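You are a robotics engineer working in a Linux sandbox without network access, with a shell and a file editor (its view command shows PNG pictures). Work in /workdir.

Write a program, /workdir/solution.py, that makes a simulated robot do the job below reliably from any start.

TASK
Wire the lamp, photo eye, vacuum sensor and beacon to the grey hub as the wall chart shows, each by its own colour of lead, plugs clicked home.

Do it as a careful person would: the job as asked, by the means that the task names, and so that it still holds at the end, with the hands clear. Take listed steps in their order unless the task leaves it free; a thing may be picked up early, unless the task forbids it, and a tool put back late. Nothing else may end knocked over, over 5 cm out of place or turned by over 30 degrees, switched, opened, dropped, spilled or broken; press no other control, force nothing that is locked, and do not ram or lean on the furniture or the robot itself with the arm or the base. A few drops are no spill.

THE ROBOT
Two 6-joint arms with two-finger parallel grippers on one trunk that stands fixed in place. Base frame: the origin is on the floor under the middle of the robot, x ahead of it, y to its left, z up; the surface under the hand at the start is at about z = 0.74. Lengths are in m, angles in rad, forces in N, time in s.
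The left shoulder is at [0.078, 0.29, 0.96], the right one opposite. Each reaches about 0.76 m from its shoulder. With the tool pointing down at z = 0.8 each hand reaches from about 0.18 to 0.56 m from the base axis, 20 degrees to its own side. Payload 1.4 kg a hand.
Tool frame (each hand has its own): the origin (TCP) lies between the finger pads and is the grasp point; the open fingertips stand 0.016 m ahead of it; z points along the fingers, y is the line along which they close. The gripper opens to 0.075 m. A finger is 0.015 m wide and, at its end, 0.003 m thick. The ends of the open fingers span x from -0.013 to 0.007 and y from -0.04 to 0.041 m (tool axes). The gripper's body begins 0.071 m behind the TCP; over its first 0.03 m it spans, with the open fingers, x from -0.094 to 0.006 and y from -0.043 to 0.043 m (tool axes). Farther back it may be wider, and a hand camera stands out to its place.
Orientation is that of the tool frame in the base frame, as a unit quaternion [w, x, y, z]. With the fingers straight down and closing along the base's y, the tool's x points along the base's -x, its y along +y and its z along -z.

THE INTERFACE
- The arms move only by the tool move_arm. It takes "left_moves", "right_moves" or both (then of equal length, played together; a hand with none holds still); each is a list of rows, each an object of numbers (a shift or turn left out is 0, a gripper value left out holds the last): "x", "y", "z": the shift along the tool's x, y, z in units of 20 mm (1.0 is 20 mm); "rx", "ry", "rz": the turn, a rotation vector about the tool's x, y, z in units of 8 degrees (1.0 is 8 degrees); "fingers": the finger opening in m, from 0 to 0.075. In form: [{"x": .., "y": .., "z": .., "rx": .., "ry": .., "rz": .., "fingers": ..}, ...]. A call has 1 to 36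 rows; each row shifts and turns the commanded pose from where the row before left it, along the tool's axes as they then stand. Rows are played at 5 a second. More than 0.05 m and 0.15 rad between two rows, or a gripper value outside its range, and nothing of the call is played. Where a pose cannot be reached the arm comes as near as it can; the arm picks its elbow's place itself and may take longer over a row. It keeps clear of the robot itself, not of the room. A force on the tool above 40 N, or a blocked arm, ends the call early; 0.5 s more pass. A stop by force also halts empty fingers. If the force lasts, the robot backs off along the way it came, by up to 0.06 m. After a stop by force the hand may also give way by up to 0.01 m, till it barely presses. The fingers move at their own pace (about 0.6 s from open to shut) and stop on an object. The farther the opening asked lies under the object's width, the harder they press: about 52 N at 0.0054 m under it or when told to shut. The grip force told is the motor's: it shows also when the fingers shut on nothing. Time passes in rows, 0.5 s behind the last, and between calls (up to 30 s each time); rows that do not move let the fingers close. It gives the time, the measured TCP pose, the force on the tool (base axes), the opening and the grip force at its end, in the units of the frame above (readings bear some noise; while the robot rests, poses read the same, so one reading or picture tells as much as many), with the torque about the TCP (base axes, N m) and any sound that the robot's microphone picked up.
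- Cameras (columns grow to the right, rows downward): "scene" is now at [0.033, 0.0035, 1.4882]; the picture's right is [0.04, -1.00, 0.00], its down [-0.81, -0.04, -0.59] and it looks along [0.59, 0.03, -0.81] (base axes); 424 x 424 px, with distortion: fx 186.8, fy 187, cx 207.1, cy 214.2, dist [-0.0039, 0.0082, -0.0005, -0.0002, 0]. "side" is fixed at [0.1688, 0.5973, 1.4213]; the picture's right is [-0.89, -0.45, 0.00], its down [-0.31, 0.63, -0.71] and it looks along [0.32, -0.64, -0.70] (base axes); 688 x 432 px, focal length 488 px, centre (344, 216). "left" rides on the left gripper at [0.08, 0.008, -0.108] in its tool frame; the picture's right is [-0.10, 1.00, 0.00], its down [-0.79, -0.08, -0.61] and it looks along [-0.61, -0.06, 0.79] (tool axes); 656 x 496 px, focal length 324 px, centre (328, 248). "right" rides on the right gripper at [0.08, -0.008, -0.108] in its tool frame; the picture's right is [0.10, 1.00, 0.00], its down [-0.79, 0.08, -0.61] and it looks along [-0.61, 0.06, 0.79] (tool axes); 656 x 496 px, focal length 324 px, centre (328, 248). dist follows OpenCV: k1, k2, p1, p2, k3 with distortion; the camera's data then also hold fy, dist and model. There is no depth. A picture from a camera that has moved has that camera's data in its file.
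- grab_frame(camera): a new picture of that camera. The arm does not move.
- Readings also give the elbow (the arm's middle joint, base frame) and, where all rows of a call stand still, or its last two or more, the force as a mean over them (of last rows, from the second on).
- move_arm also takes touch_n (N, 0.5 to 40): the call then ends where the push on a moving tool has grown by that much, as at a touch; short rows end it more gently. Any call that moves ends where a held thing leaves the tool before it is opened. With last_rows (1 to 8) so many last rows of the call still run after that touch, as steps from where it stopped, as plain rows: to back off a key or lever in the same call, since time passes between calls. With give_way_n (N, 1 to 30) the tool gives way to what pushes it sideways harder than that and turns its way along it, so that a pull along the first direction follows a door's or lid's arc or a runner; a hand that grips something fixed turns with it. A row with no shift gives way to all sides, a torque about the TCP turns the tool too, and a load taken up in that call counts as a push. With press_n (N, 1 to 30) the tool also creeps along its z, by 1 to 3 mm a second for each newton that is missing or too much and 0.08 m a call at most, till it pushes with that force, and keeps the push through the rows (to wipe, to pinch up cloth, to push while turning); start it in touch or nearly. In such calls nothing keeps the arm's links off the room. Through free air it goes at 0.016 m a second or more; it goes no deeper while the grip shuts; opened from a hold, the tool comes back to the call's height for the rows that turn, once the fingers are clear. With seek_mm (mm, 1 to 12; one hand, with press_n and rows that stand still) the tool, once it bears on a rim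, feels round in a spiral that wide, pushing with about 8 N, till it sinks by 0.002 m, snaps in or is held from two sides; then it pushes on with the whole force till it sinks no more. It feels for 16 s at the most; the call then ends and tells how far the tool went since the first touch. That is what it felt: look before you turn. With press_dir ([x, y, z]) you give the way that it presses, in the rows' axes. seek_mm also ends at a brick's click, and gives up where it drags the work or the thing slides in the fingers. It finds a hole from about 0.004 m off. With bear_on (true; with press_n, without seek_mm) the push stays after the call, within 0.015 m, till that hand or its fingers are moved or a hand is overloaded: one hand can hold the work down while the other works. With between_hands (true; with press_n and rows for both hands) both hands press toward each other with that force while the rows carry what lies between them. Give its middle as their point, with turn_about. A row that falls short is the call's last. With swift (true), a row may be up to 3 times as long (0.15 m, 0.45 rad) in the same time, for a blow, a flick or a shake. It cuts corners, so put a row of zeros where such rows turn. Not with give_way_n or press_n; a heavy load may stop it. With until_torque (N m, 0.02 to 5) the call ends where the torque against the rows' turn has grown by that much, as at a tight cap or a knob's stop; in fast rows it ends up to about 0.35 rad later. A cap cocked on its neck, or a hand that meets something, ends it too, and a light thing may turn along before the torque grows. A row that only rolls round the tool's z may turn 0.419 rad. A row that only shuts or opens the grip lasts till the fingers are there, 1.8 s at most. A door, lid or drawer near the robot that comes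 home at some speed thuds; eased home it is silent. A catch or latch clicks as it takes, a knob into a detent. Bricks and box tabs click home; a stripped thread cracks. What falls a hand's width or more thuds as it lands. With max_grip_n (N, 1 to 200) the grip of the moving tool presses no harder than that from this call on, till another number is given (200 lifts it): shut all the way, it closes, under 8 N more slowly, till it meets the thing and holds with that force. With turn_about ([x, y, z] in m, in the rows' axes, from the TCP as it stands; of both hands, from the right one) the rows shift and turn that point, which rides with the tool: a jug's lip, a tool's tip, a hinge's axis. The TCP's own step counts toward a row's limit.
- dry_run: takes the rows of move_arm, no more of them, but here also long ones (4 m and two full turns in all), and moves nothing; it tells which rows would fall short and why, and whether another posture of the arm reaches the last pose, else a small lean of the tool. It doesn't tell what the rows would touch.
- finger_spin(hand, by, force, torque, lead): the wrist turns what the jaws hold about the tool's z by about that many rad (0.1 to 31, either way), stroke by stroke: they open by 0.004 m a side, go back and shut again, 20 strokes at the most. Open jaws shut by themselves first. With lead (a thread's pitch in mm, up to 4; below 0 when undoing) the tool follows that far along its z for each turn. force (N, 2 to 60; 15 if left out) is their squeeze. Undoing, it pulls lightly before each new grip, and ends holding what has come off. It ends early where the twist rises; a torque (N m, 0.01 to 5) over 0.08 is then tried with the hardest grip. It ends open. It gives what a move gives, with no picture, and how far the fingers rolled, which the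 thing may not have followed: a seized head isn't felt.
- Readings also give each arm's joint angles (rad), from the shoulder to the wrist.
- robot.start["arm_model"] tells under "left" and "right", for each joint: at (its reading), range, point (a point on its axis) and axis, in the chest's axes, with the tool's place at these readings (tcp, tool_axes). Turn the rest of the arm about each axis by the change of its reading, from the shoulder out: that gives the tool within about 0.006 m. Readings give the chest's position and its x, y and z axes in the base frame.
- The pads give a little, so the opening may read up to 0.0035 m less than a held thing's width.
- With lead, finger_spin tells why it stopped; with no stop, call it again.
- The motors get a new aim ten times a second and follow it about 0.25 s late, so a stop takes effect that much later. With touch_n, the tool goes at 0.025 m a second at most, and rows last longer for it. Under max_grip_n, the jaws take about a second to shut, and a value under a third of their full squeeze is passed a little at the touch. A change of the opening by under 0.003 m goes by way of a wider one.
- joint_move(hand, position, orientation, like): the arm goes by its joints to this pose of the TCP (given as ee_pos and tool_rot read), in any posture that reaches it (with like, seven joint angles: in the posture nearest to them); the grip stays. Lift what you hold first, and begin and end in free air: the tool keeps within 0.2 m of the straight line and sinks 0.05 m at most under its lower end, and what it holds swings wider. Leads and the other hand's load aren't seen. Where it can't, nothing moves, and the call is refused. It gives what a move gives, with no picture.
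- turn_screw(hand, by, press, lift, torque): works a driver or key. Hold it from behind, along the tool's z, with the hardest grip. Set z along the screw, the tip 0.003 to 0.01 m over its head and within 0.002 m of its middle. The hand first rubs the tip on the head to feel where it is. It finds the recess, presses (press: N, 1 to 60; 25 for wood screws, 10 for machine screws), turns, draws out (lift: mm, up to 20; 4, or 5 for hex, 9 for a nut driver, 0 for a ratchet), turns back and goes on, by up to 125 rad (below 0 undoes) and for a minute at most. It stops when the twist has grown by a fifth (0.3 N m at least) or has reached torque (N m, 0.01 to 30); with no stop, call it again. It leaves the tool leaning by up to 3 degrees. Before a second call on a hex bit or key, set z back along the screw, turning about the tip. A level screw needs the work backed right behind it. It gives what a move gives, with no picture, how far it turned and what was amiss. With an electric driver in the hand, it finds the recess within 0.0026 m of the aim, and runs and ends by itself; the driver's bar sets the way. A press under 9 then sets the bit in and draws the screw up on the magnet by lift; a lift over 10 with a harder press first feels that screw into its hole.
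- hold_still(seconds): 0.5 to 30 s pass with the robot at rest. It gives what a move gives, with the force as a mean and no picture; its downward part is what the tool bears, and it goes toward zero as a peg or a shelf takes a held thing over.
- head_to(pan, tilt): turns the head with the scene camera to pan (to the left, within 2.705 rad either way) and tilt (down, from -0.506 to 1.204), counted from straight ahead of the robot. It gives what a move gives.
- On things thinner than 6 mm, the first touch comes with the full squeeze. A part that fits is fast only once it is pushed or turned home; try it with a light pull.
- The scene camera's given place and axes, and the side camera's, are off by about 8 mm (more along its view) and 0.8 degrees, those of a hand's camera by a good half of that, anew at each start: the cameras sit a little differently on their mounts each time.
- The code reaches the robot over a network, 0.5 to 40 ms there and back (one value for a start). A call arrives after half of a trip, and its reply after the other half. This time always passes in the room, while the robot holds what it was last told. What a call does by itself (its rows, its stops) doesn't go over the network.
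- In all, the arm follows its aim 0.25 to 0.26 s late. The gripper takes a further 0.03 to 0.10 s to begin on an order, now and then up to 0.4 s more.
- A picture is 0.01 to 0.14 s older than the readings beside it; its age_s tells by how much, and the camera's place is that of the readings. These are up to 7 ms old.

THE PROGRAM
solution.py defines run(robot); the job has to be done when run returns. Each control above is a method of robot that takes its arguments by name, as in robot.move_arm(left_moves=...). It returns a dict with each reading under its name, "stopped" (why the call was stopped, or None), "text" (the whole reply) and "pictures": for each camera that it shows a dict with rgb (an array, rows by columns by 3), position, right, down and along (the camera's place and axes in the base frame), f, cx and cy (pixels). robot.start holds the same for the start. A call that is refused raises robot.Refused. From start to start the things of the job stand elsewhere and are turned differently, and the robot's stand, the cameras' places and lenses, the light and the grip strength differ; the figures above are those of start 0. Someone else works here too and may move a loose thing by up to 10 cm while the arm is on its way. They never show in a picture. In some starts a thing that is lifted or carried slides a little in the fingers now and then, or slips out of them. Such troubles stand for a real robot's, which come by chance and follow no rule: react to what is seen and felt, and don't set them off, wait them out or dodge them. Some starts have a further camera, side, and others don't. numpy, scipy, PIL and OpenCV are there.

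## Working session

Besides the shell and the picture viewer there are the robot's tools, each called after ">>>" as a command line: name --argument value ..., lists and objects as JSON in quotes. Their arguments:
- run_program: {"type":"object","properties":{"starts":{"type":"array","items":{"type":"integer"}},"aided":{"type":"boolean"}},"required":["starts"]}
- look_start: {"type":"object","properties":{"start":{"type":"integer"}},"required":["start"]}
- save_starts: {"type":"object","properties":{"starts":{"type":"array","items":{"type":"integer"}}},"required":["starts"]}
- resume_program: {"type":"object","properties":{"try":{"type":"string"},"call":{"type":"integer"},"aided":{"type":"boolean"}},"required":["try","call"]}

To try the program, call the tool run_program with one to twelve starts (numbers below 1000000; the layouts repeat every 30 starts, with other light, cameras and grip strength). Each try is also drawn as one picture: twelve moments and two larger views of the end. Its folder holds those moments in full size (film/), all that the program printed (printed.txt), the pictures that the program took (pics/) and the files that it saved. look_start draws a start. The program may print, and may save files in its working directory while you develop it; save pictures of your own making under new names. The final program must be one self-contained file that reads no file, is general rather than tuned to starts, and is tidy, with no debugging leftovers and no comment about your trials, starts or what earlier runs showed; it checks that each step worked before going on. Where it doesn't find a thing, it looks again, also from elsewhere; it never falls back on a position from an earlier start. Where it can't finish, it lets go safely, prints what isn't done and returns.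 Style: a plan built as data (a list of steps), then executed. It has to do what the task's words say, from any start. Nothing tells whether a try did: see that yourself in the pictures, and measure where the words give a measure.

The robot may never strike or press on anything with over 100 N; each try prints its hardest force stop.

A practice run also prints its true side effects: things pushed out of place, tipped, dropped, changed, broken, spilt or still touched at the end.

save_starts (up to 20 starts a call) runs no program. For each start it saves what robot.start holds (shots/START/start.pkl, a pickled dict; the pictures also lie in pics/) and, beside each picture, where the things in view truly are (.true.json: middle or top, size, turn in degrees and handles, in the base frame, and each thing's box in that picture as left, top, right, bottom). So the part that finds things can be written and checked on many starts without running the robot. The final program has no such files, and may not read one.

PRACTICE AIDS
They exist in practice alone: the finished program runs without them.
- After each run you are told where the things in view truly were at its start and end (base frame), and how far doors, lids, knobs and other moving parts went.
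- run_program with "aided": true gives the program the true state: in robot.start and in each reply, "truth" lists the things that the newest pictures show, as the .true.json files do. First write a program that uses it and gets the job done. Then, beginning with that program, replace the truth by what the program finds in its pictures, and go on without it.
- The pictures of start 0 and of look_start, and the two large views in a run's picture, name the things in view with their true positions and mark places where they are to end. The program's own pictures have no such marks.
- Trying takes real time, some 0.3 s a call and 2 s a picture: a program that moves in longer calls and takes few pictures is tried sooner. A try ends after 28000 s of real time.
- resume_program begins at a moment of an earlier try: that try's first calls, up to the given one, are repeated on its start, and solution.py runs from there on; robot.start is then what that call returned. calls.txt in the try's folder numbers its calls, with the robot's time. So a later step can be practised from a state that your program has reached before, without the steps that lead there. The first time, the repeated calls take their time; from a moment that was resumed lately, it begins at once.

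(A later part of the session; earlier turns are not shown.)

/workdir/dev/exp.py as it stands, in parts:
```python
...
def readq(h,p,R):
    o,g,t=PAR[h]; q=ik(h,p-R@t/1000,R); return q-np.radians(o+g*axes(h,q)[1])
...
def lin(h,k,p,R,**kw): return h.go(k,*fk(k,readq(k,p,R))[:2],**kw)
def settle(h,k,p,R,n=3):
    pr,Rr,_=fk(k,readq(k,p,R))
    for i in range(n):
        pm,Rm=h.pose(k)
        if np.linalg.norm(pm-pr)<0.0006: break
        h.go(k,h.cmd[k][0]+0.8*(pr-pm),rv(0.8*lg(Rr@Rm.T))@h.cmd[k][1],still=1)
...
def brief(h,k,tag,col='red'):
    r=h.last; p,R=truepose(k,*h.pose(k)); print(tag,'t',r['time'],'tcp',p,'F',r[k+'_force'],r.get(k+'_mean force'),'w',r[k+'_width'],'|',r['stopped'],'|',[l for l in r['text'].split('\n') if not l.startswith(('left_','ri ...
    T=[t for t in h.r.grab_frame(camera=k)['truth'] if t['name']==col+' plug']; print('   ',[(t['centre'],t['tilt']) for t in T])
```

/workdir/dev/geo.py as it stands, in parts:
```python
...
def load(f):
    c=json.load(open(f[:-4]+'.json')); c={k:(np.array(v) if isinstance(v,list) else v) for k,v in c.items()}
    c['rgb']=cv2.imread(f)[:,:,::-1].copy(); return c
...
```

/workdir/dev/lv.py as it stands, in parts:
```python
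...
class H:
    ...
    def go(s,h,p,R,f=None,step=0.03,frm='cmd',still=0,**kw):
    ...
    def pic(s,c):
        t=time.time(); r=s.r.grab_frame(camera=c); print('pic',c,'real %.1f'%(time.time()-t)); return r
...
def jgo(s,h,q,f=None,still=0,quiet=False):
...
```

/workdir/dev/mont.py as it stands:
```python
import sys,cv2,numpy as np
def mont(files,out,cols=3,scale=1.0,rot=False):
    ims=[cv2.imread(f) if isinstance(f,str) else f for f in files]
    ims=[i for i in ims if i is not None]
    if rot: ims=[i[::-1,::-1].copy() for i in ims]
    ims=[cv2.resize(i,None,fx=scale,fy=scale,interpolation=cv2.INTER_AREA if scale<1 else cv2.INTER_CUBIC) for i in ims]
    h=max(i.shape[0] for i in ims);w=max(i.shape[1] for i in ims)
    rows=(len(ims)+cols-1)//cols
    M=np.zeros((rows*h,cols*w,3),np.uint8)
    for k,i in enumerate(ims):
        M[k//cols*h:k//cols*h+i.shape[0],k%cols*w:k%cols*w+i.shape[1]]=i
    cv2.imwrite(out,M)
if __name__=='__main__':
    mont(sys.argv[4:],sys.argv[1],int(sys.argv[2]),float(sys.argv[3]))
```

```bash
mkdir -p /workdir/src; cd /workdir; cat > src/a_core.py <<'E'
"""Wire the lamp, photo eye, vacuum sensor and beacon to the hub as the wall chart shows.

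The plugs lie flat and the sockets face up. So one hand picks a plug up by its front end,
the other takes it from behind, pushes it home and tries it with a light pull.
"""
import itertools
from dataclasses import dataclass, field

import cv2
import numpy as np
from scipy import ndimage
from scipy.spatial.transform import Rotation

UP = np.array([0.0, 0.0, 1.0])
TABLE = 0.74
COLOURS = ("red", "yellow", "green", "blue")

# A plug is measured along its axis from the middle of its coloured body toward the pin.
BODY_RADIUS, BODY_HALF, PIN_END, PIN_LENGTH = 0.0069, 0.0112, 0.0288, 0.008
SEATED = PIN_END - PIN_LENGTH
RING_RADIUS = 0.0085


class Setback(Exception):
    """A step did not work out and may be tried again."""


# ---------------------------------------------------------------- geometry

def norm(v):
    return np.linalg.norm(v, axis=-1)


def unit(v):
    return v / np.maximum(norm(v), 1e-12)[..., None]


def dot(a, b):
    return (a * b).sum(-1)


def turn(vector):
    return Rotation.from_rotvec(vector).as_matrix()


def rotvec(matrix):
    return Rotation.from_matrix(matrix).as_rotvec()


def apply(R, v):
    return (R @ np.asarray(v)[..., None])[..., 0]


def heading(angle):
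    return np.stack([np.cos(angle), np.sin(angle), 0 * angle], -1)


def grid(*axes):
    return [a.ravel() for a in np.meshgrid(*axes, indexing="ij")]


def segment_distance(points, a, b):
    along = np.clip(dot(points - a, b - a) / dot(b - a, b - a), 0, 1)
    return norm(points - a - along[..., None] * (b - a))


def box_distance(points, low, high):
    out = np.maximum(np.subtract(low, points), points - high)
    return norm(np.maximum(out, 0)) + np.minimum(out.max(-1), 0)


# ---------------------------------------------------------------- kinematics

SIDE = {"left": -1, "right": 1}
JOINT_LOW = np.array([-2.583, -1.536, 0.30, -1.536, 0.035, -2.059])
JOINT_HIGH = np.array([3.019, 2.059, 3.054, 1.536, 3.107, 2.059])
UPPER_ARM, FOREARM, WRIST_LINK = 0.264, 0.2523, 0.0739
ELBOW_ZERO, WRIST_ZERO = 1.811, 0.2404
WRIST = np.array([-0.0443, 0.0, -0.1664])
PAD = np.array([-0.0005, 0.0, 0.0105])
OPEN = 0.075


def arm_base(hand):
    return np.array([0.06, -0.3 * SIDE[hand], 0.96])


def inverse(hand, p, R):
    """Joint angles for tool poses."""
    side = SIDE[hand]
    wrist = p + R @ WRIST - arm_base(hand)
    azimuth = np.arctan2(wrist[..., 1], wrist[..., 0])
    out, x, z = heading(azimuth), R[..., 0], R[..., 2]
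    pitch = np.arctan2(-z[..., 2], dot(z, out))
    swing = np.arcsin(np.clip(dot(z, np.cross(UP, out)), -1, 1))
    r = dot(wrist, out) - 0.02 - WRIST_LINK * np.cos(pitch)
    h = wrist[..., 2] + WRIST_LINK * np.sin(pitch)
    d, rise = np.hypot(r, h), np.arctan2(h, r)
    upper, lower = (np.arccos(np.clip((a * a + d * d - b * b) / (2 * a * d), -1, 1))
                    for a, b in ((UPPER_ARM, FOREARM), (FOREARM, UPPER_ARM)))
    shoulder = np.pi / 2 - rise - upper
    level = -out * np.sin(pitch)[..., None] - UP * np.cos(pitch)[..., None]
    roll = np.arctan2(dot(np.cross(level, x), z), dot(level, x))
    return np.stack([side * azimuth, shoulder, lower - rise - shoulder + ELBOW_ZERO,
                     pitch - lower + rise - WRIST_ZERO, np.pi / 2 - side * swing, side * roll], -1)


def chain(hand, q):
    """Tool position and axes, and a point on each joint's axis with that axis."""
    side = SIDE[hand]
    out = heading(side * q[..., 0])
    across = np.cross(UP, out)
    _, q2, q3, q4, q5, q6 = np.moveaxis(q[..., None], -2, 0)

    def ray(dip):
        return out * np.cos(dip) - UP * np.sin(dip)

    slope = q2 + q3 - ELBOW_ZERO
    pitch, swing, roll = slope + q4 + WRIST_ZERO, side * (np.pi / 2 - q5), side * q6
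    base = arm_base(hand) + 0 * out
    shoulder = base + 0.02 * out
    elbow = shoulder + UPPER_ARM * ray(q2 - np.pi / 2)
    cuff = elbow + FOREARM * ray(slope)
    wrist = cuff + WRIST_LINK * ray(pitch)
    z = ray(pitch) * np.cos(swing) + across * np.sin(swing)
    level = ray(pitch + np.pi / 2)
    x = level * np.cos(roll) + np.cross(z, level) * np.sin(roll)
    R = np.stack([x, np.cross(z, x), z], -1)
    points = np.stack([base, shoulder, elbow, cuff, wrist, wrist], -2)
    axes = np.stack([side * UP + 0 * out, across, across, across, side * level, side * z], -2)
    return wrist - R @ WRIST, R, points, axes


def forward(hand, q):
    return chain(hand, q)[:2]


def joint_margin(q):
    return np.minimum(q - JOINT_LOW, JOINT_HIGH - q).min(-1)


def gravity_torque(hand, q):
    p, R, points, axes = chain(hand, q)
    _, shoulder, elbow, cuff, wrist, _ = np.moveaxis(points, -2, 0)
    masses = (((shoulder + elbow) / 2, 1.0, 1), (elbow, 0.4, 1), ((elbow + cuff) / 2, 0.7, 2),
              (cuff, 0.3, 2), (wrist, 0.4, 3), (p + R @ [-0.035, 0, -0.1], 0.9, 5))
    return sum(dot(np.cross(place[..., None, :] - points, -9.81 * mass * UP), axes) * (np.arange(6) <= link)
               for place, mass, link in masses)


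# Balls (x, y, z, radius in the tool frame) that fill one finger and the rest of the hand.
FINGER_BALLS = np.array([
    [2, 1.3, 13, 3.5], [-4, 1.3, 13, 3.5], [2, 2, 6, 4], [-9, 2, 6, 4], [1, 3, -3, 5], [-16, 3, -2, 5],
    [-1, 4, -14, 7], [-23, 4, -12, 7], [-3, 8, -30, 10], [-20, 8, -30, 10], [-34, 6, -26, 8],
    [-6, 11, -50, 14], [-28, 11, -50, 14], [-48, 9, -42, 11], [-68, 11, -54, 12]]) / 1000
HAND_BALLS = np.array(
    [[x, y, -86, 21] for x in (-78, -44, -10) for y in (-28, 0, 28)]
    + [[-44, 0, -125, 36], [15, 0, -128, 14], [40, 0, -128, 14], [62, 0, -128, 14], [88, 0, -118, 28]]) / 1000
ARM_RADII = [0.06, 0.05, 0.045, 0.045, 0.045, 0.045, 0.04, 0.04]
BALL_RADII = np.r_[FINGER_BALLS[:, 3], FINGER_BALLS[:, 3], HAND_BALLS[:, 3], ARM_RADII]


def hand_balls(width):
    finger = FINGER_BALLS[:, :3] + [0, width / 2, 0]
    return np.vstack([finger, finger * [1, -1, 1], HAND_BALLS[:, :3]])


def arm_balls(hand, q, width):
    p, R, points, axes = chain(hand, q)
    elbow, cuff, wrist = np.moveaxis(points[..., 2:5, :], -2, 0)
    links = [elbow + (cuff - elbow) * t for t in np.linspace(0, 1, 6)]
    links += [wrist, wrist - 0.045 * SIDE[hand] * axes[..., 4, :]]
    return np.concatenate([p[..., None, :] + hand_balls(width) @ np.swapaxes(R, -1, -2), np.stack(links, -2)], -2)


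def grasp_axes(axis, closing, angle):
    """Tool axes that close along `closing`, with `axis` turned by `angle` from z toward x."""
    angle = np.asarray(angle)[..., None]
    third = np.cross(closing, axis)
    z = axis * np.cos(angle) - third * np.sin(angle)
    return np.stack([np.cross(closing, z), closing + 0 * z, z], -1)
E
cat > dev/s1.py <<'E'
import sys; sys.path[:0]=['/workdir/src','/workdir/dev']
from a_core import *
np.set_printoptions(precision=3,suppress=True,linewidth=200)
q=np.array([.3,.5,1.5,.7,1.2,.4])
for h in SIDE:
    p,R,P,A=chain(h,q)
    for j in range(6):
        p2,R2=forward(h,q+1e-6*np.eye(6)[j]); print(h,j,norm(rotvec(R2@R.T)/1e-6-A[j]).round(4),norm((p2-p)/1e-6-np.cross(A[j],p-P[j])).round(4),end='; ')
    print(inverse(h,p,R))
u=np.array([1.,0,0]);y=np.array([0,1.,0]); print(grasp_axes(u,y,0.5).T@u)
# hand-hand clearance table
nb=len(hand_balls(0)); r=BALL_RADII[:nb]
for aA in (-55,-70,-90,-120,60,75,90,105,120):
    RA=grasp_axes(u,y,np.radians(aA)); A=0.014*u+(hand_balls(.013)-PAD)@RA.T
    print('aA',aA)
    for aB in (-30,-15,0,15,30):
        row=[]
        for psi in np.radians(np.arange(0,360,30)):
            RB=grasp_axes(u,turn(u*psi)@y,np.radians(aB)); d=1
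            for w in (.013,.035):
                B=-0.004*u+(hand_balls(w)-PAD)@RB.T; d=min(d,(norm(A[:,None]-B)-r-r[:,None]).min())
            row.append(d*1000)
        print('   ',aB,np.round(row))
E
python dev/s1.py; cat dev/obs.py | head -40; python -c "
import json;d=json.load(open('/workdir/shots/3/pics/000_scene.true.json'));print(str(d)[:900])"
```

```text
left 0 0.0 0.0; left 1 0.0 0.0; left 2 0.0 0.0; left 3 0.0 0.0; left 4 0.0 0.0; left 5 0.0 0.0; [0.3 0.5 1.5 0.7 1.2 0.4]
right 0 0.0 0.0; right 1 0.0 0.0; right 2 0.0 0.0; right 3 0.0 0.0; right 4 0.0 0.0; right 5 0.0 0.0; [0.3 0.5 1.5 0.7 1.2 0.4]
[0.479 0.    0.878]
aA -55
    -30 [-41. -25. -12.  -7.  -5.  -4.  -6.  -4.  -5.  -7. -12. -25.]
    -15 [-43. -23.  -6.  -4.  -5. -22. -37. -22.  -5.  -4.  -6. -23.]
    0 [-51. -36. -14.  -7.  -6. -12. -29. -12.  -6.  -7. -14. -36.]
    15 [-33. -34. -17. -10. -10. -14. -38. -14. -10. -10. -17. -34.]
    30 [-13. -20. -27. -16. -15. -30. -37. -30. -15. -16. -27. -20.]
aA -70
    -30 [-44. -16.  -1.  -1.  -1.   3.   4.   3.  -1.  -1.  -1. -16.]
    -15 [-47. -18.  -1.   1.   0.   3.  -2.   3.   0.   1.  -1. -18.]
    0 [-31. -28.  -0.   1.  -0.  -6. -37.  -6.  -0.   1.  -0. -28.]
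    15 [ -8. -15.   0.   1.  -1.   2. -32.   2.  -1.   1.   0. -15.]
    30 [  4.   3.  -1.   2.  -1.  -2. -34.  -2.  -1.   2.  -1.   3.]
aA -90
    -30 [-30.  -4.   5.   6.   4.   4.   5.   4.   4.   6.   5.  -4.]
    -15 [-20. -11.   6.   6.   5.   5.   5.   5.   5.   6.   6. -11.]
    0 [6. 6. 6. 7. 6. 6. 6. 6. 6. 7. 6. 6.]
    15 [  5.   5.   5.   7.   6.   5. -24.   5.   6.   7.   5.   5.]
    30 [  5.   5.   5.   7.   5.   5. -43.   5.   5.   7.   5.   5.]
aA -120
    -30 [4. 4. 5. 7. 6. 4. 4. 4. 6. 7. 5. 4.]
    -15 [5. 4. 5. 7. 6. 5. 4. 5. 6. 7. 5. 4.]
    0 [5. 5. 6. 8. 6. 5. 5. 5. 6. 8. 6. 5.]
    15 [5. 5. 7. 8. 6. 5. 5. 5. 6. 8. 7. 5.]
    30 [4. 5. 7. 8. 6. 4. 4. 4. 6. 8. 7. 5.]
aA 60
    -30 [ -5.  -5.  -9. -12. -26. -30. -59. -30. -26. -12.  -9.  -5.]
    -15 [ -5.  -7.  -8. -23. -27. -32. -42. -32. -27. -23.  -8.  -7.]
    0 [-22.  -8. -16. -23. -37. -35. -40. -35. -37. -23. -16.  -8.]
    15 [-37. -21. -29. -21. -28. -26. -25. -26. -28. -21. -29. -21.]
    30 [-35. -31. -30. -21. -20. -18. -15. -18. -20. -21. -30. -31.]
aA 75
    -30 [ -3.  -4.  -7.  -9. -20. -31. -42. -31. -20.  -9.  -7.  -4.]
    -15 [ -3.  -4.  -8.  -8. -20. -33. -36. -33. -20.  -8.  -8.  -4.]
    0 [ -2.  -3.  -7.  -7. -15. -23. -27. -23. -15.  -7.  -7.  -3.]
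    15 [-22.  -6.  -7.  -8. -17. -16. -10. -16. -17.  -8.  -7.  -6.]
    30 [-41. -16. -11.  -9.  -5.  -7.  -4.  -7.  -5.  -9. -11. -16.]
aA 90
    -30 [  1.  -3.  -5.  -5.  -8. -29. -31. -29.  -8.  -5.  -5.  -3.]
    -15 [  0.  -3.  -6.  -7. -11. -28. -28. -28. -11.  -7.  -6.  -3.]
    0 [-0. -3. -6. -7. -5. -9. -9. -9. -5. -7. -6. -3.]
    15 [-2. -2. -6. -6. -5. -4.  0. -4. -5. -6. -6. -2.]
    30 [-22.  -3.  -5.  -5.  -5.  -3.   0.  -3.  -5.  -5.  -5.  -3.]
aA 105
    -30 [  3.  -0.  -6.  -3.  -6. -28. -29. -28.  -6.  -3.  -6.  -0.]
    -15 [  2.  -0.  -5.  -2.  -4.  -9. -10.  -9.  -4.  -2.  -5.  -0.]
    0 [ 2. -0. -4. -1. -4. -1.  2. -1. -4. -1. -4. -0.]
    15 [ 2. -0. -5. -1. -5. -1.  2. -1. -5. -1. -5. -0.]
    30 [-4.  1. -5. -0. -6. -0.  3. -0. -6. -0. -5.  1.]
aA 120
    -30 [  3.   3.  -1.   2.  -1.  -9. -10.  -9.  -1.   2.  -1.   3.]
    -15 [ 4.  4.  0.  2. -1.  3.  4.  3. -1.  2.  0.  4.]
    0 [4. 4. 0. 2. 0. 3. 4. 3. 0. 2. 0. 4.]
    15 [ 4.  3. -0.  2.  0.  3.  4.  3.  0.  2. -0.  3.]
    30 [ 3.  3. -1.  3. -1.  3.  3.  3. -1.  3. -1.  3.]
import sys;sys.path.insert(0,'dev')
from lv import *
import geo
def truth_plugs(T):
    out=[]
    for t in T:
        if 'lead' in t['name']: cs=np.array(t['corners'])
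        elif 'plug' in t['name']:
            c=np.array(t['centre']); q=cs[np.argmin(np.linalg.norm(cs-c,axis=1))]; u=unit(c-q); out.append((t['name'].split()[0],c-0.003*u,u))
    return out
HH={'r':(2,8,120),'y':(24,6,140),'g':(66,12,80),'b':(110,8,110)}
if __name__=='__main__':
 for i,hub in ((0,(0.3255,0.02)),(1,(0.2254,-0.0296)),(13,(0.325,-0.03))):
    D=pickle.load(open(f'runs/004_start{i}/calib.pkl','rb')); PL=truth_plugs(geo.json.load(open(f'shots/{i}/pics/000_side.true.json'))['things']); assert len(PL)==8
    S=np.array([[hub[0],hub[1]+y,z] for y,z in zip((.3,.185,.075,.025,-.025,-.075,-.19,-.307),(.78,.78,.772,.772,.772,.772,.776,.77))])
    M={h:fit_mount(h,[(d['pic'],d['read'][h+'_width']) for d in D if d['hand']==h and d['tag']=='f']) for h in SIDE}
    print(i,[(M[h][0]-MOUNT[h][0],M[h][2]) for h in M]); out=[]; ims=[]
    for d in D:
        if d['tag']!='v': continue
        h=d['hand'];pic=d['pic']; R=Rot.from_matrix(geo.CR(pic)).as_matrix()@MOUNT[h][1].T; p=pic['position']-R@MOUNT[h][0]
        v=View(pic['rgb'],pic['f'],p+R@M[h][0],R@M[h][1]); v.free=hand_mask(v,p,R,0.075); t0,R0=v.t,v.R
        hsv=cv2.cvtColor(cv2.GaussianBlur(pic['rgb'],(0,0),.8),cv2.COLOR_RGB2HSV).astype(int); cand=[]
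        rg=geo.rings(pic)
        for P in S: cand.append(rg[:,:2] if len(rg) else np.zeros((1,2))-999)
        for n,P,u in PL:
            n=n[0];r=v.f*0.007/max(v.depth(P),.02); m=((np.abs((hsv[...,0]-HH[n][0]+90)%180-90)<HH[n][1])&(hsv[...,1]>HH[n][2])&(hsv[...,2]>35)).astype(np.uint8)
            N,L,st,ce=cv2.connectedComponentsWithStats((cv2.distanceTransform(m,cv2.DIST_L2,5)>0.8*r).astype(np.uint8)); ce[0]=-999; cand.append(ce)
        W=np.vstack([S,[q[1] for q in PL]]); best=None
        for trial in range(25):
            x=np.r_[0,0,0,np.random.randn(3)*.04*(trial>0)]
            def put(x): v.t=t0+x[:3]; v.R=rv(x[3:])@R0
            for sc in(10,5,3,1.5):
                put(x);u=v.proj(W); m=np.array([c[np.argmin(np.linalg.norm(c-a,axis=1))] for c,a in zip(cand,u)]); ok=np.linalg.norm(m-u,axis=1)<4*sc
                def f(x): put(x); return np.r_[((v.proj(W)-m)[ok]/sc).ravel(),x/([.01]*3+[.05]*3)]
                x,_=solve(f,x,2,-6)
            sc=np.exp(-((v.proj(W)-m)**2).sum(1)/30).sum()-0.02*(f(x)[-6:]**2).sum()
            if best is None or sc>best[0]: best=(sc,x,m,ok)
        put(best[1]); ob=[]; im=pic['rgb'].copy()
        for k,P in enumerate(S):
            c,q=fit_ring(v,v.back(best[2][k],P[2]) if best[3][k] else P)
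{'time_s': 0.0, 'things': [{'name': 'yellow lead', 'centre': [0.354, -0.082, 0.744], 'corners': [[0.371, 0.028, 0.747], [0.331, 0.027, 0.747], [0.34, -0.174, 0.742], [0.373, -0.175, 0.744]], 'top_z': 0.747, 'box': [223, 229, 276, 250]}, {'name': 'yellow plug', 'centre': [0.372, 0.052, 0.747], 'size': [0.014, 0.014, 0.052], 'yaw': 177.0, 'tilt': 90, 'foot_top_z': [0.739, 0.755], 'box': [212, 225, 224, 231]}, {'name': 'yellow plug', 'centre': [0.332, 0.051, 0.747], 'size': [0.014, 0.014, 0.052], 'yaw': 178.0, 'tilt': 90, 'foot_top_z': [0.739, 0.755], 'box': [210, 234, 223, 239]}, {'name': 'red lead', 'centre': [0.324, 0.323, 0.742], 'corners': [[0.345, 0.415, 0.742], [0.308, 0.412, 0.742], [0.31, 0.207, 0.747], [0.349, 0.222, 0.747]], 'top_z': 0.747, 'box': [130, 213, 177, 234]}, {'name': 'red plug', 'centre': [0.358, 0.2, 0.747], 'size': [0.014, 0.014, 0.052], 'yaw': -169.0, 'tilt': 90, '
```

```bash
cd /workdir; cat > dev/s2.py <<'E'
import sys; sys.path[:0]=['/workdir/src','/workdir/dev']
from a_core import *
np.set_printoptions(precision=3,suppress=True,linewidth=200)
OT={'left':'right','right':'left'}
def search(A,aA,place,sA=0.014,dips=(0,15,30,45),tilts=(-20,0,20,160,180,200)):
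    B=OT[A]
    yaw,dip,tilt,psi,aB=[np.radians(x) for x in grid(np.arange(0,360,15),dips,tilts,np.arange(0,360,15),[-20,0,20])]
    u=heading(yaw)*np.cos(dip)[:,None]-UP*np.sin(dip)[:,None]
    def roll(t): y=np.cross(UP,heading(yaw)); return y*np.cos(t)[:,None]+np.cross(u,y)*np.sin(t)[:,None]
    RB=grasp_axes(u,roll(tilt),aB); RA=grasp_axes(u,roll(tilt-psi),np.radians(aA))
    pA=place+sA*u-RA@PAD; pB=place-0.004*u-RB@PAD
    qA=inverse(A,pA,RA); qB=inverse(B,pB,RB); qP=inverse(B,pB-0.05*RB[...,2],RB)
    m=np.minimum.reduce([joint_margin(q) for q in(qA,qB,qP)]); i=np.flatnonzero(m>0.12)
    if not len(i): return []
    a=arm_balls(A,qA[i],.013); out=[]
    cl=np.full(len(i),1.)
    for w in(.013,.035):
        b=arm_balls(B,qB[i],w)
        for k in range(0,len(i),300):
            s=slice(k,k+300); d=norm(a[s,:,None]-b[s,None])-BALL_RADII-BALL_RADII[:,None]
            far=norm(a[s]-place)[:,:,None]; cl[s]=np.minimum(cl[s],(d-0.12*np.maximum(far-.02,0)).min((1,2)))
    low=np.minimum((a[...,2]-BALL_RADII).min(1),(b[...,2]-BALL_RADII).min(1))
    pl=np.minimum(*[(box_distance(x,[-1,-.41,.84],[.17,.41,.9])-BALL_RADII).min(1) for x in(a,b)])
    ok=(cl>0.001)&(low>0.79)&(pl>0.02)
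    return [dict(m=m[j],cl=c,low=l,par=np.degrees([yaw[j],dip[j],tilt[j],psi[j],aB[j]]),qA=qA[j],qB=qB[j],u=u[j]) for j,c,l in zip(i[ok],cl[ok],low[ok])]
if __name__=='__main__':
  for place in ([.33,0,.85],[.45,0,.85],[.55,0.1,.85]):
    for aA in(-60,-70,-90,-120,90,105,120):
        o=search('left',aA,np.array(place)); o.sort(key=lambda d:-min(d['m'],.4)-50*d['cl'])
        print(place,aA,len(o),*[f"| m{d['m']:.2f} cl{d['cl']*1000:.0f} {d['par']}" for d in o[:2]], 'yaws',sorted({int(round(d['par'][0])) for d in o}))
E
time python dev/s2.py
```

```text
[0.33, 0, 0.85] -60 0 yaws []
[0.33, 0, 0.85] -70 1 | m0.19 cl2 [120.  45. 200. 150. -20.] yaws [120]
[0.33, 0, 0.85] -90 82 | m0.39 cl5 [ 75.  45.   0. 345.  20.] | m0.57 cl5 [ 30.  45.  20.  60. -20.] yaws [0, 30, 45, 60, 75, 90, 105, 120]
[0.33, 0, 0.85] -120 75 | m0.49 cl5 [75. 30. 20.  0.  0.] | m0.42 cl5 [ 75.  30. -20. 330.   0.] yaws [45, 60, 75, 90, 105]
[0.33, 0, 0.85] 90 0 yaws []
[0.33, 0, 0.85] 105 150 | m0.47 cl3 [ 75.  45. -20. 180.  20.] | m0.41 cl3 [105.  45.   0. 180.  20.] yaws [45, 60, 75, 90, 105, 120, 135]
[0.33, 0, 0.85] 120 128 | m0.42 cl4 [120.  30. 200.   0.   0.] | m0.40 cl4 [120.  30. 180.   0.   0.] yaws [45, 60, 75, 90, 105, 120, 135]
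[0.45, 0, 0.85] -60 0 yaws []
[0.45, 0, 0.85] -70 2 | m0.19 cl2 [105.  45. 180. 150. -20.] | m0.18 cl2 [ 90.  45. 160. 150. -20.] yaws [90, 105]
[0.45, 0, 0.85] -90 122 | m0.55 cl6 [ 30.  15.  20.  90. -20.] | m0.52 cl6 [ 15.  15.  20.  90. -20.] yaws [0, 15, 30, 45, 60, 75, 90, 105, 120, 345]
[0.45, 0, 0.85] -120 80 | m0.45 cl6 [ 45.  15.  20.  75. -20.] | m0.37 cl6 [ 60.  15.  20.  75. -20.] yaws [30, 45, 60, 75, 90]
[0.45, 0, 0.85] 90 0 yaws []
[0.45, 0, 0.85] 105 96 | m0.43 cl3 [105.  45.  20. 180.  20.] | m0.40 cl3 [105.  45.   0. 180.  20.] yaws [45, 60, 75, 90, 105, 120]
[0.45, 0, 0.85] 120 97 | m0.44 cl4 [105.  30. 180.   0.   0.] | m0.47 cl4 [105.  30. 160.   0.   0.] yaws [30, 45, 60, 75, 90, 105, 120]
[0.55, 0.1, 0.85] -60 0 yaws []
[0.55, 0.1, 0.85] -70 0 yaws []
[0.55, 0.1, 0.85] -90 88 | m0.54 cl6 [ 45.  15.  20.  90. -20.] | m0.54 cl6 [ 30.  15.  20.  90. -20.] yaws [15, 30, 45, 60, 75, 90]
[0.55, 0.1, 0.85] -120 44 | m0.47 cl6 [ 60.  15.  20.  75. -20.] | m0.44 cl5 [90. 30.  0.  0.  0.] yaws [45, 60, 75, 90, 105]
[0.55, 0.1, 0.85] 90 0 yaws []
[0.55, 0.1, 0.85] 105 28 | m0.42 cl3 [ 90.  45. -20. 180.  20.] | m0.50 cl3 [ 90.  45.   0. 180.  20.] yaws [60, 75, 90]
[0.55, 0.1, 0.85] 120 21 | m0.47 cl4 [ 75.  30. -20. 180.   0.] | m0.63 cl4 [ 90.  30. -20. 180.   0.] yaws [45, 60, 75, 90]
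real	0m4.664s
user	0m4.483s
sys	0m0.384s
```

```bash
cd /workdir; cat >> dev/exp.py <<'E'
PAD = np.array([-0.0005, 0.0, 0.0105])
def gax(axis, closing, angle):
    angle=np.radians(angle); third = np.cross(closing, axis)
    z = axis * np.cos(angle) - third * np.sin(angle)
    return np.stack([np.cross(closing, z), closing + 0 * z, z], -1)
def hov(place,yaw,dip,tilt,psi,aA,aB,sA=.014,sB=-.004):
    yaw,dip,tilt,psi=np.radians([yaw,dip,tilt,psi]); e=np.array([np.cos(yaw),np.sin(yaw),0]); u=e*np.cos(dip)-UP*np.sin(dip); y=np.cross(UP,e)
    roll=lambda t:y*np.cos(t)+np.cross(u,y)*np.sin(t)
    RB=gax(u,roll(tilt),aB); RA=gax(u,roll(tilt-psi),aA)
    return u,place+sA*u-RA@PAD,RA,place+sB*u-RB@PAD,RB
E
cat dev/lv.py dev/exp.py > solution.py; cat >> solution.py <<'E'
def run(robot):
    h=H(robot); A,B='left','right'; col='green'
    u=unit(np.array([-0.011,-.021,0])); c=np.array([0.488,0.1,0.747])-0.003*u; R=gax(u,np.cross(UP,u),-90)
    if R[2,2]>0: R=gax(u,-np.cross(UP,u),-90)
    for s in (0.023,0.014):
        p=c+s*u-R@PAD
        h.jgo(A,readq(A,p+[0,0,.06],R),f=0.028); lin(h,A,p+[0,0,.02],R); settle(h,A,p+[0,0,.02],R); h.pic(A)
        h.go(A,h.cmd[A][0]-[0,0,.024],h.cmd[A][1],step=0.006); brief(h,A,'down',col)
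        h.go(A,*h.cmd[A],f=0.0,still=2); brief(h,A,'shut',col)
        if s>.02: h.go(A,*h.cmd[A],f=0.028,still=2)
    h.go(A,h.cmd[A][0]+[0,0,.07],h.cmd[A][1]); brief(h,A,'lift',col)
    place=np.array([.45,0.02,.85])
    u,pA,RA,pB,RB=hov(place,30,15,20,90,-90,-20)
    h.jgo(A,readq(A,pA,RA)); settle(h,A,pA,RA); brief(h,A,'present',col); print(place+.003*u)
    h.jgo(B,readq(B,pB-0.05*RB[:,2]+0.08*UP,RB),f=0.045)
    lin(h,B,pB-0.035*RB[:,2],RB); settle(h,B,pB-0.035*RB[:,2],RB); brief(h,B,'pre',col); h.pic(A); h.pic('side')
    lin(h,B,pB,RB,step=.01); settle(h,B,pB,RB); brief(h,B,'at',col); print(pB); h.pic(A)
    h.go(B,*h.cmd[B],f=0.0,still=2); brief(h,B,'shut',col); h.pic(A)
    h.go(A,*h.cmd[A],f=0.045,still=2); brief(h,A,'open',col)
    lin(h,A,pA-0.05*RA[:,2],RA); brief(h,A,'back',col); h.pic(B); h.pic('side')
    lin(h,A,pA-0.15*RA[:,2],RA,f=.075); brief(h,A,'back',col)
E
```

```text
(no output)
```

>>> run_program --starts '[0]' --aided true

```text
start 0: the program ran to its end; ended at 41 s after 48 calls; force stops 0; side effects: green lead b is still touched; picture: runs/010_start0/film.png
truly, at the start (base frame, m): yellow lead middle [0.437, -0.152, 0.742]; yellow plug middle [0.427, -0.017, 0.747], turned -3.0 degrees; yellow plug middle [0.386, -0.027, 0.747], turned -89.0 degrees; red lead middle [0.425, 0.261, 0.742]; red plug middle [0.44, 0.127, 0.747], turned 157.0 degrees; red plug middle [0.399, 0.129, 0.747], turned 15.0 degrees; green lead middle [0.567, 0.21, 0.742]; green plug middle [0.526, 0.081, 0.747], turned 146.0 degrees; green plug middle [0.488, 0.1, 0.747], turned -4.0 degrees; blue lead middle [0.552, -0.124, 0.742]; blue plug middle [0.518, 0.007, 0.747], turned 11.0 degrees; blue plug middle [0.479, -0.01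, 0.747], turned -145.0 degrees
truly, at the end (base frame, m): yellow lead middle [0.437, -0.152, 0.742]; yellow plug middle [0.427, -0.017, 0.747], turned -3.0 degrees; yellow plug middle [0.386, -0.027, 0.747], turned -89.0 degrees; red lead middle [0.417, 0.255, 0.742]; red plug middle [0.411, 0.118, 0.747], turned 174.0 degrees; red plug middle [0.396, 0.129, 0.747], turned 178.0 degrees; green lead middle [0.424, 0.069, 0.779]; green plug middle [0.565, -0.009, 0.747], turned 52.0 degrees; green plug middle [0.454, 0.02, 0.852], turned 113.0 degrees; blue lead middle [0.552, -0.124, 0.742]; blue plug middle [0.518, 0.007, 0.747], turned 11.0 degrees; blue plug middle [0.479, -0.01, 0.747], turned -145.0 degrees
```

```bash
cd /workdir; grep -v '^pic' runs/010_start0/log.txt | sed 's/\[".... \?. \?joints allow.*//' | cut -c1-320; ls runs/010_start0/pics/*.png | xargs -n1 basename | tr '\n' ' '
```

```text
jgo left 15 [0.4753 0.0837 0.8254] err [-2.7  3.4  3.8] [-0.08  0.63  0.65] None
down t 7.1 tcp [0.4786 0.0829 0.7547] F [-0.5, -0.9, 1.6] None w 0.0278 | None | [] 
    [([0.526, 0.081, 0.747], 90), ([0.488, 0.1, 0.747], 90)]
shut t 8.5 tcp [0.4776 0.0837 0.7545] F [-1.1, 1.2, 2.1] [-1.31, 1.13, 1.83] w 0.0128 | None | [] 
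    [([0.526, 0.081, 0.747], 90), ([0.489, 0.1, 0.747], 90)]
jgo left 2 [0.4776 0.0885 0.8121] err [-4.7  0.2 -9.5] [0.6  0.79 0.09] None
down t 15.3 tcp [0.4827 0.0913 0.7544] F [-2.0, 0.3, 2.1] None w 0.0278 | None | [] 
    [([0.526, 0.081, 0.747], 90), ([0.488, 0.1, 0.747], 90)]
shut t 16.7 tcp [0.4828 0.0915 0.7545] F [-0.3, 0.3, 2.7] [-0.22, -0.23, 1.45] w 0.0134 | None | [] 
    [([0.526, 0.081, 0.747], 90), ([0.49, 0.1, 0.748], 90)]
lift t 17.9 tcp [0.4783 0.0939 0.8079] F [-1.2, 0.3, -0.8] None w 0.0131 | None | [] 
    [([0.527, 0.081, 0.747], 90), ([0.485, 0.103, 0.8], 90)]
jgo left 26 [0.4627 0.0278 0.8464] err [ 0.5 -1.2 -9. ] [0.98 0.81 0.25] None
present t 25.6 tcp [0.457  0.0356 0.85  ] F [1.2, -0.6, -1.5] None w 0.0134 | None | [] 
    [([0.565, 0.022, 0.747], 90), ([0.452, 0.02, 0.853], 73)]
[0.4525 0.0214 0.8492]
jgo right 8 [ 0.4111 -0.0102  0.9632] err [ 1.1 -0.1 -3.1] [-0.13  1.05 -0.34] None
pre t 30.9 tcp [ 0.4163 -0.0051  0.8753] F [-0.6, -0.4, 1.5] None w 0.0451 | None | [] 
    [([0.565, 0.022, 0.747], 90), ([0.452, 0.02, 0.853], 73)]
at t 35.2 tcp [0.4398 0.0128 0.8574] F [-1.3, -0.3, 1.3] None w 0.0451 | None | [] 
    [([0.565, 0.022, 0.747], 90), ([0.452, 0.021, 0.853], 73)]
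[0.4394 0.0127 0.8565]
shut t 36.7 tcp [0.4404 0.0126 0.8572] F [-1.3, -1.2, 1.4] [-0.84, -1.04, 1.04] w 0.0128 | None | [] 
    [([0.564, 0.019, 0.747], 90), ([0.454, 0.02, 0.852], 76)]
open t 38.1 tcp [0.4571 0.036  0.8515] F [1.9, -1.0, -1.9] [1.04, -0.32, -1.25] w 0.0454 | None | [] 
    [([0.559, 0.002, 0.747], 90), ([0.454, 0.02, 0.852], 76)]
back t 39.2 tcp [0.4384 0.0762 0.8633] F [0.3, -1.5, -2.0] None w 0.0454 | None | [] 
    [([0.563, -0.006, 0.747], 90), ([0.454, 0.02, 0.852], 76)]
back t 40.8 tcp [0.4003 0.1625 0.8969] F [2.0, -0.1, -1.5] None w 0.0749 | None | [] 
    [([0.565, -0.009, 0.747], 90), ([0.454, 0.02, 0.852], 76)]
000_left.png 000_right.png 000_scene.png 000_side.png 005_left.png 007_left.png 009_left.png 016_left.png 018_left.png 021_left.png 023_left.png 028_left.png 034_right.png 035_left.png 036_side.png 042_right.png 043_left.png 045_right.png 046_left.png 048_left.png 050_left.png 052_right.png 053_side.png 055_left.png 
```

```bash
cd /workdir/runs/010_start0/pics; python ../../../dev/mont.py /tmp/m.png 3 0.85 016_left.png 023_left.png 034_right.png 036_side.png 042_right.png 043_left.png 050_left.png 052_right.png 055_left.png
```

```text
(no output)
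```

View /tmp/m.png

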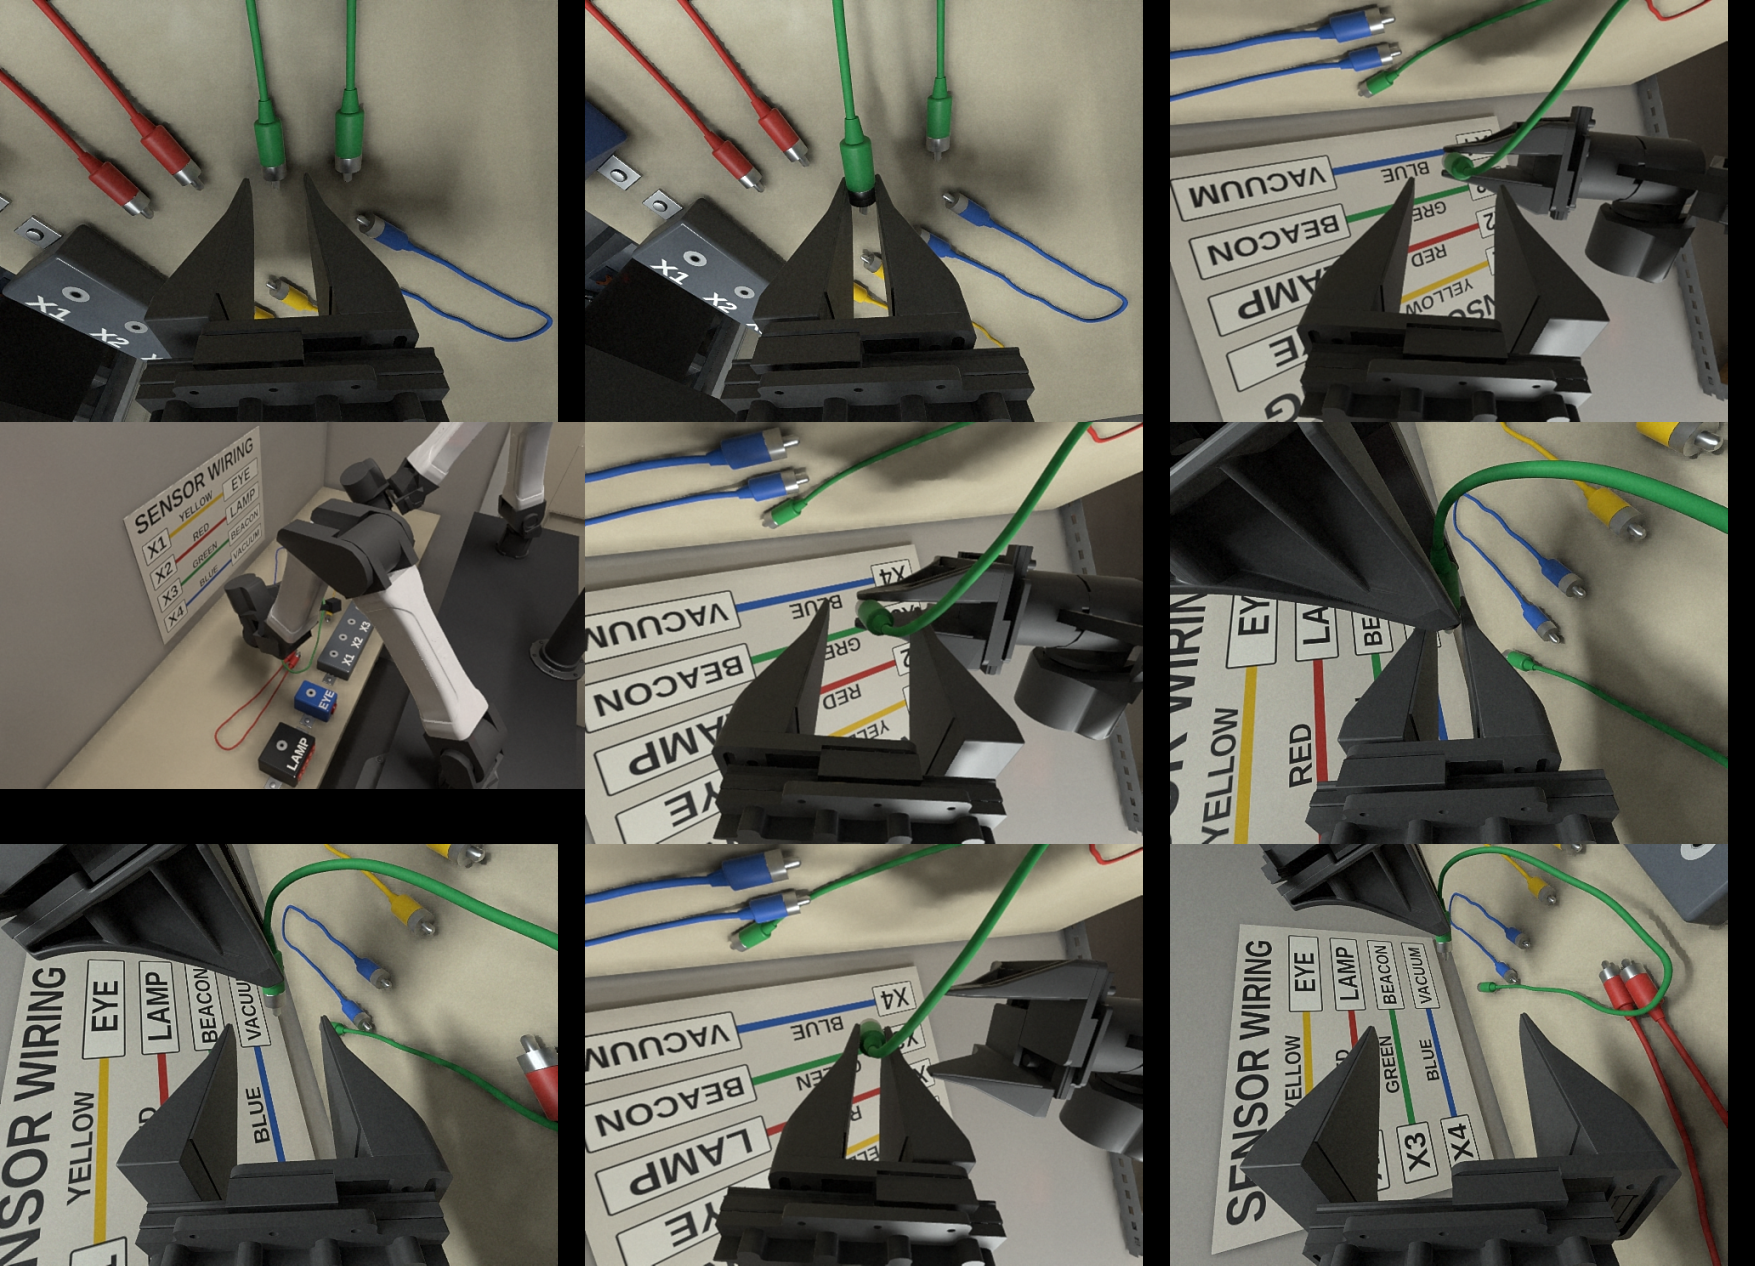

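```bash
cd /workdir; cat dev/em2.py; sed -n 40,70p dev/obs.py; grep -n "def rings" -A28 dev/geo.py; grep -n "def run" -A45 runs/004_start0/solution.py
```

```text
import sys;sys.path.insert(0,'dev')
from lv import *
from em import axes
for i in (0,1,13):
  out,P,PL=pickle.load(open(f'dev/ba{i}.pkl','rb'))
  out=[o for o in out if not o['bad']]
  _,W,_=pickle.load(open(f'dev/obs{i}.pkl','rb')); W[8:,2]=0.7472
  for o in out:
      o['q']=ik(o['hand'],o['p'],o['R']); o['tau']=axes(o['hand'],o['q'])[1]; o['dir']=np.tanh((ik(o['hand'],*o['cmd'])-o['q'])/0.003)
      o['k']=np.array([b[0] for b in o['ob']]); c=np.array([b[1] for b in o['ob']]); o['uv']=c[:,:2]/c[:,2:]
  for name in ('g','g f','g f tool','g f tool dir'):
    e=1e-9; on=lambda k,v:np.array(v)*(1 if k in name.split() else e)
    sg=np.r_[[.03]*6,on('g',[.02]*6),on('tool',[.002]*3+[.01]*3),on('f',[.03,.03,.01,.01]),on('dir',[.005]*6)]
    n=len(sg); sW=np.array([[.01,.01,.01]]*8+[[.0006,.0006,.0003]]*8).ravel()
    def res(z):
        Pz=W+(z[:48]*sW).reshape(16,3); r=[]
        for j,h in enumerate(SIDE):
            x=z[48+j*n:48+j*n+n]*sg; O=[o for o in out if o['hand']==h]
            q=np.array([o['q']+x[:6]+x[6:12]*o['tau']+x[22:]*o['dir'] for o in O]); p,R,_=fk(h,q); p=p+R@x[12:15]; R=R@rv(x[15:18])
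            for o,p_,R_ in zip(O,p,R):
                c=(Pz[o['k']]-p_-R_@o['mount'][0])@(R_@o['mount'][1]); u=c[:,:2]/c[:,2:]; u=u*(1+x[18]+x[19]*(u*u).sum(1,keepdims=True))+x[20:22]
                r.append(((u-o['uv'])*324.3/0.5).ravel())
        return np.concatenate(r+[z])
    z=np.zeros(48+2*n); z,_=solve(res,z,3,eps=1e-4); z,_=solve(res,z,4,-len(z),eps=1e-4); r=res(z)[:-len(z)]*.5
    print(i,name,'px',np.percentile(abs(r),[50,68,95]))
    if 'dir' in name:
        print(((W+(z[:48]*sW).reshape(16,3))[:8]*1000).round(1).T)
        for j in (0,1): x=z[48+j*n:48+j*n+n]*sg; print('  ',np.degrees(x[:6]).round(1),np.degrees(x[7:12]).round(2),(x[12:15]*1000).round(1),np.degrees(x[15:18]).round(2),x[18:22],np.degrees(x[22:]).round(2))
            c,q=fit_ring(v,v.back(best[2][k],P[2]) if best[3][k] else P)
            if q>0.75: ob.append((k,(c-v.t)@v.R,None)); [cv2.circle(im,tuple(np.round(a).astype(int)),1,(255,0,255),-1) for a in v.proj(c+RING*CIRC)]
        for k,(n,P,u) in enumerate(PL):
            if not best[3][8+k]: continue
            c,a,q,res=fit_plug([v],n,P,u,sc=(.005,.005,.002),sa=np.array([.2,.2,.02]))
            if q>0.7 and len(res)>26: ob.append((8+k,(c-v.t)@v.R,a@v.R)); [cv2.circle(im,tuple(np.round(a).astype(int)),1,(255,0,255),-1) for a in plug_outline(v,c,a)[0]]
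        out.append(dict(d,p=p,R=R,mount=M[h],ob=ob)); ims.append(im[:,:,::-1]*(0.7+0.3*v.free[...,None]))
    print([len(o['ob']) for o in out]); pickle.dump((out,W,PL),open(f'dev/obs{i}.pkl','wb'))
 from mont import mont; mont([i.astype(np.uint8) for i in ims[::8]],'pics/m1.png',3)
22:def rings(c):
23-    g=c['rgb'].min(2); out=[]
24-    for th in range(70,230,15):
25-        cs,h=cv2.findContours((g>th).astype(np.uint8),cv2.RETR_CCOMP,cv2.CHAIN_APPROX_NONE)
26-        for i,k in enumerate(cs):
27-            if h[0][i][3]>=0 or h[0][i][2]<0 or len(k)<20: continue
28-            e=cv2.fitEllipse(k); A=cv2.contourArea(k)
29-            if abs(A/(np.pi*e[1][0]*e[1][1]/4)-1)>0.03: continue
30-            j=h[0][i][2]; best=None
31-            while j>=0:
32-                if best is None or len(cs[j])>len(best): best=cs[j]
33-                j=h[0][j][0]
34-            m=best[:,0].mean(0)
35-            if np.linalg.norm(m-e[0])>0.08*max(e[1]) or not .06<cv2.contourArea(best)/A<.4: continue
36-            out.append([*e[0],*e[1]])
37-    G=[]
38-    for o in out:
39-        for g_ in G:
40-            if np.hypot(g_[0][0]-o[0],g_[0][1]-o[1])<3: g_.append(o);break
41-        else: G.append([o])
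42-    return np.array(sorted([np.median(g_,0).tolist() for g_ in G if len(g_)>1]))
81:def run(robot):
82-    h=H(robot); rng=np.random.default_rng(1); D=[]
83-    T=robot.start['truth']; pl=np.array([t['centre'] for t in T if 'plug' in t['name']]); x0=pl[:,0].min()-0.06; y0=pl[:,1].mean()
84-    def shot(c,tag):
85-        r=robot.grab_frame(camera=c); D.append(dict(tag=tag,hand=c,pic=r['pictures'][c],truth=r['truth'],read={k:v for k,v in h.last.items() if k not in('pictures','truth')},cmd=h.cmd[c]))
86-    park={k:ik(k,np.array([0.27,-0.36*SIDE[k],0.97]),DOWN) for k in SIDE}
87-    for k in SIDE: h.jgo(k,park[k])
88-    for k in SIDE:
89-        h.jgo(k,ik(k,np.array([x0+0.09,y0-0.3*SIDE[k],0.88]),DOWN))
90-        for f in (0.075,0.05,0.025,0.0,0.075):
91-            h.go(k,*h.cmd[k],f=f,still=2); shot(k,'f')
92-        h.jgo(k,ik(k,np.array([0.3,-0.2*SIDE[k],0.95]),DOWN))
93-        n=0
94-        for it in range(20000):
95-            aim=np.array([x0+0.04,y0+rng.uniform(-.08,.08),0.76]); R=rv([*rng.uniform(-.8,.8,2),0])@rv([0,0,rng.uniform(-2.5,2.5)])@rv([0,0.3,0])@DOWN
96-            cam=aim-R@np.array([-0.3,0,0.954])*rng.uniform(0.2,0.32); p=cam-R@[0.08,0,-0.108]
97-            if margin(k,p,R)<0.1: continue
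98-            q=ik(k,p,R)
99-            if clear(k,np.linspace(ik(k,*h.cmd[k]),q,20),x0+0.26).min()<0: continue
100-            h.jgo(k,q,still=3); shot(k,'v'); n+=1
101-            if n==24: break
102-        h.jgo(k,ik(k,np.array([0.3,-0.2*SIDE[k],0.98]),DOWN)); h.jgo(k,park[k])
103-    pickle.dump(D,open('calib.pkl','wb'))
```

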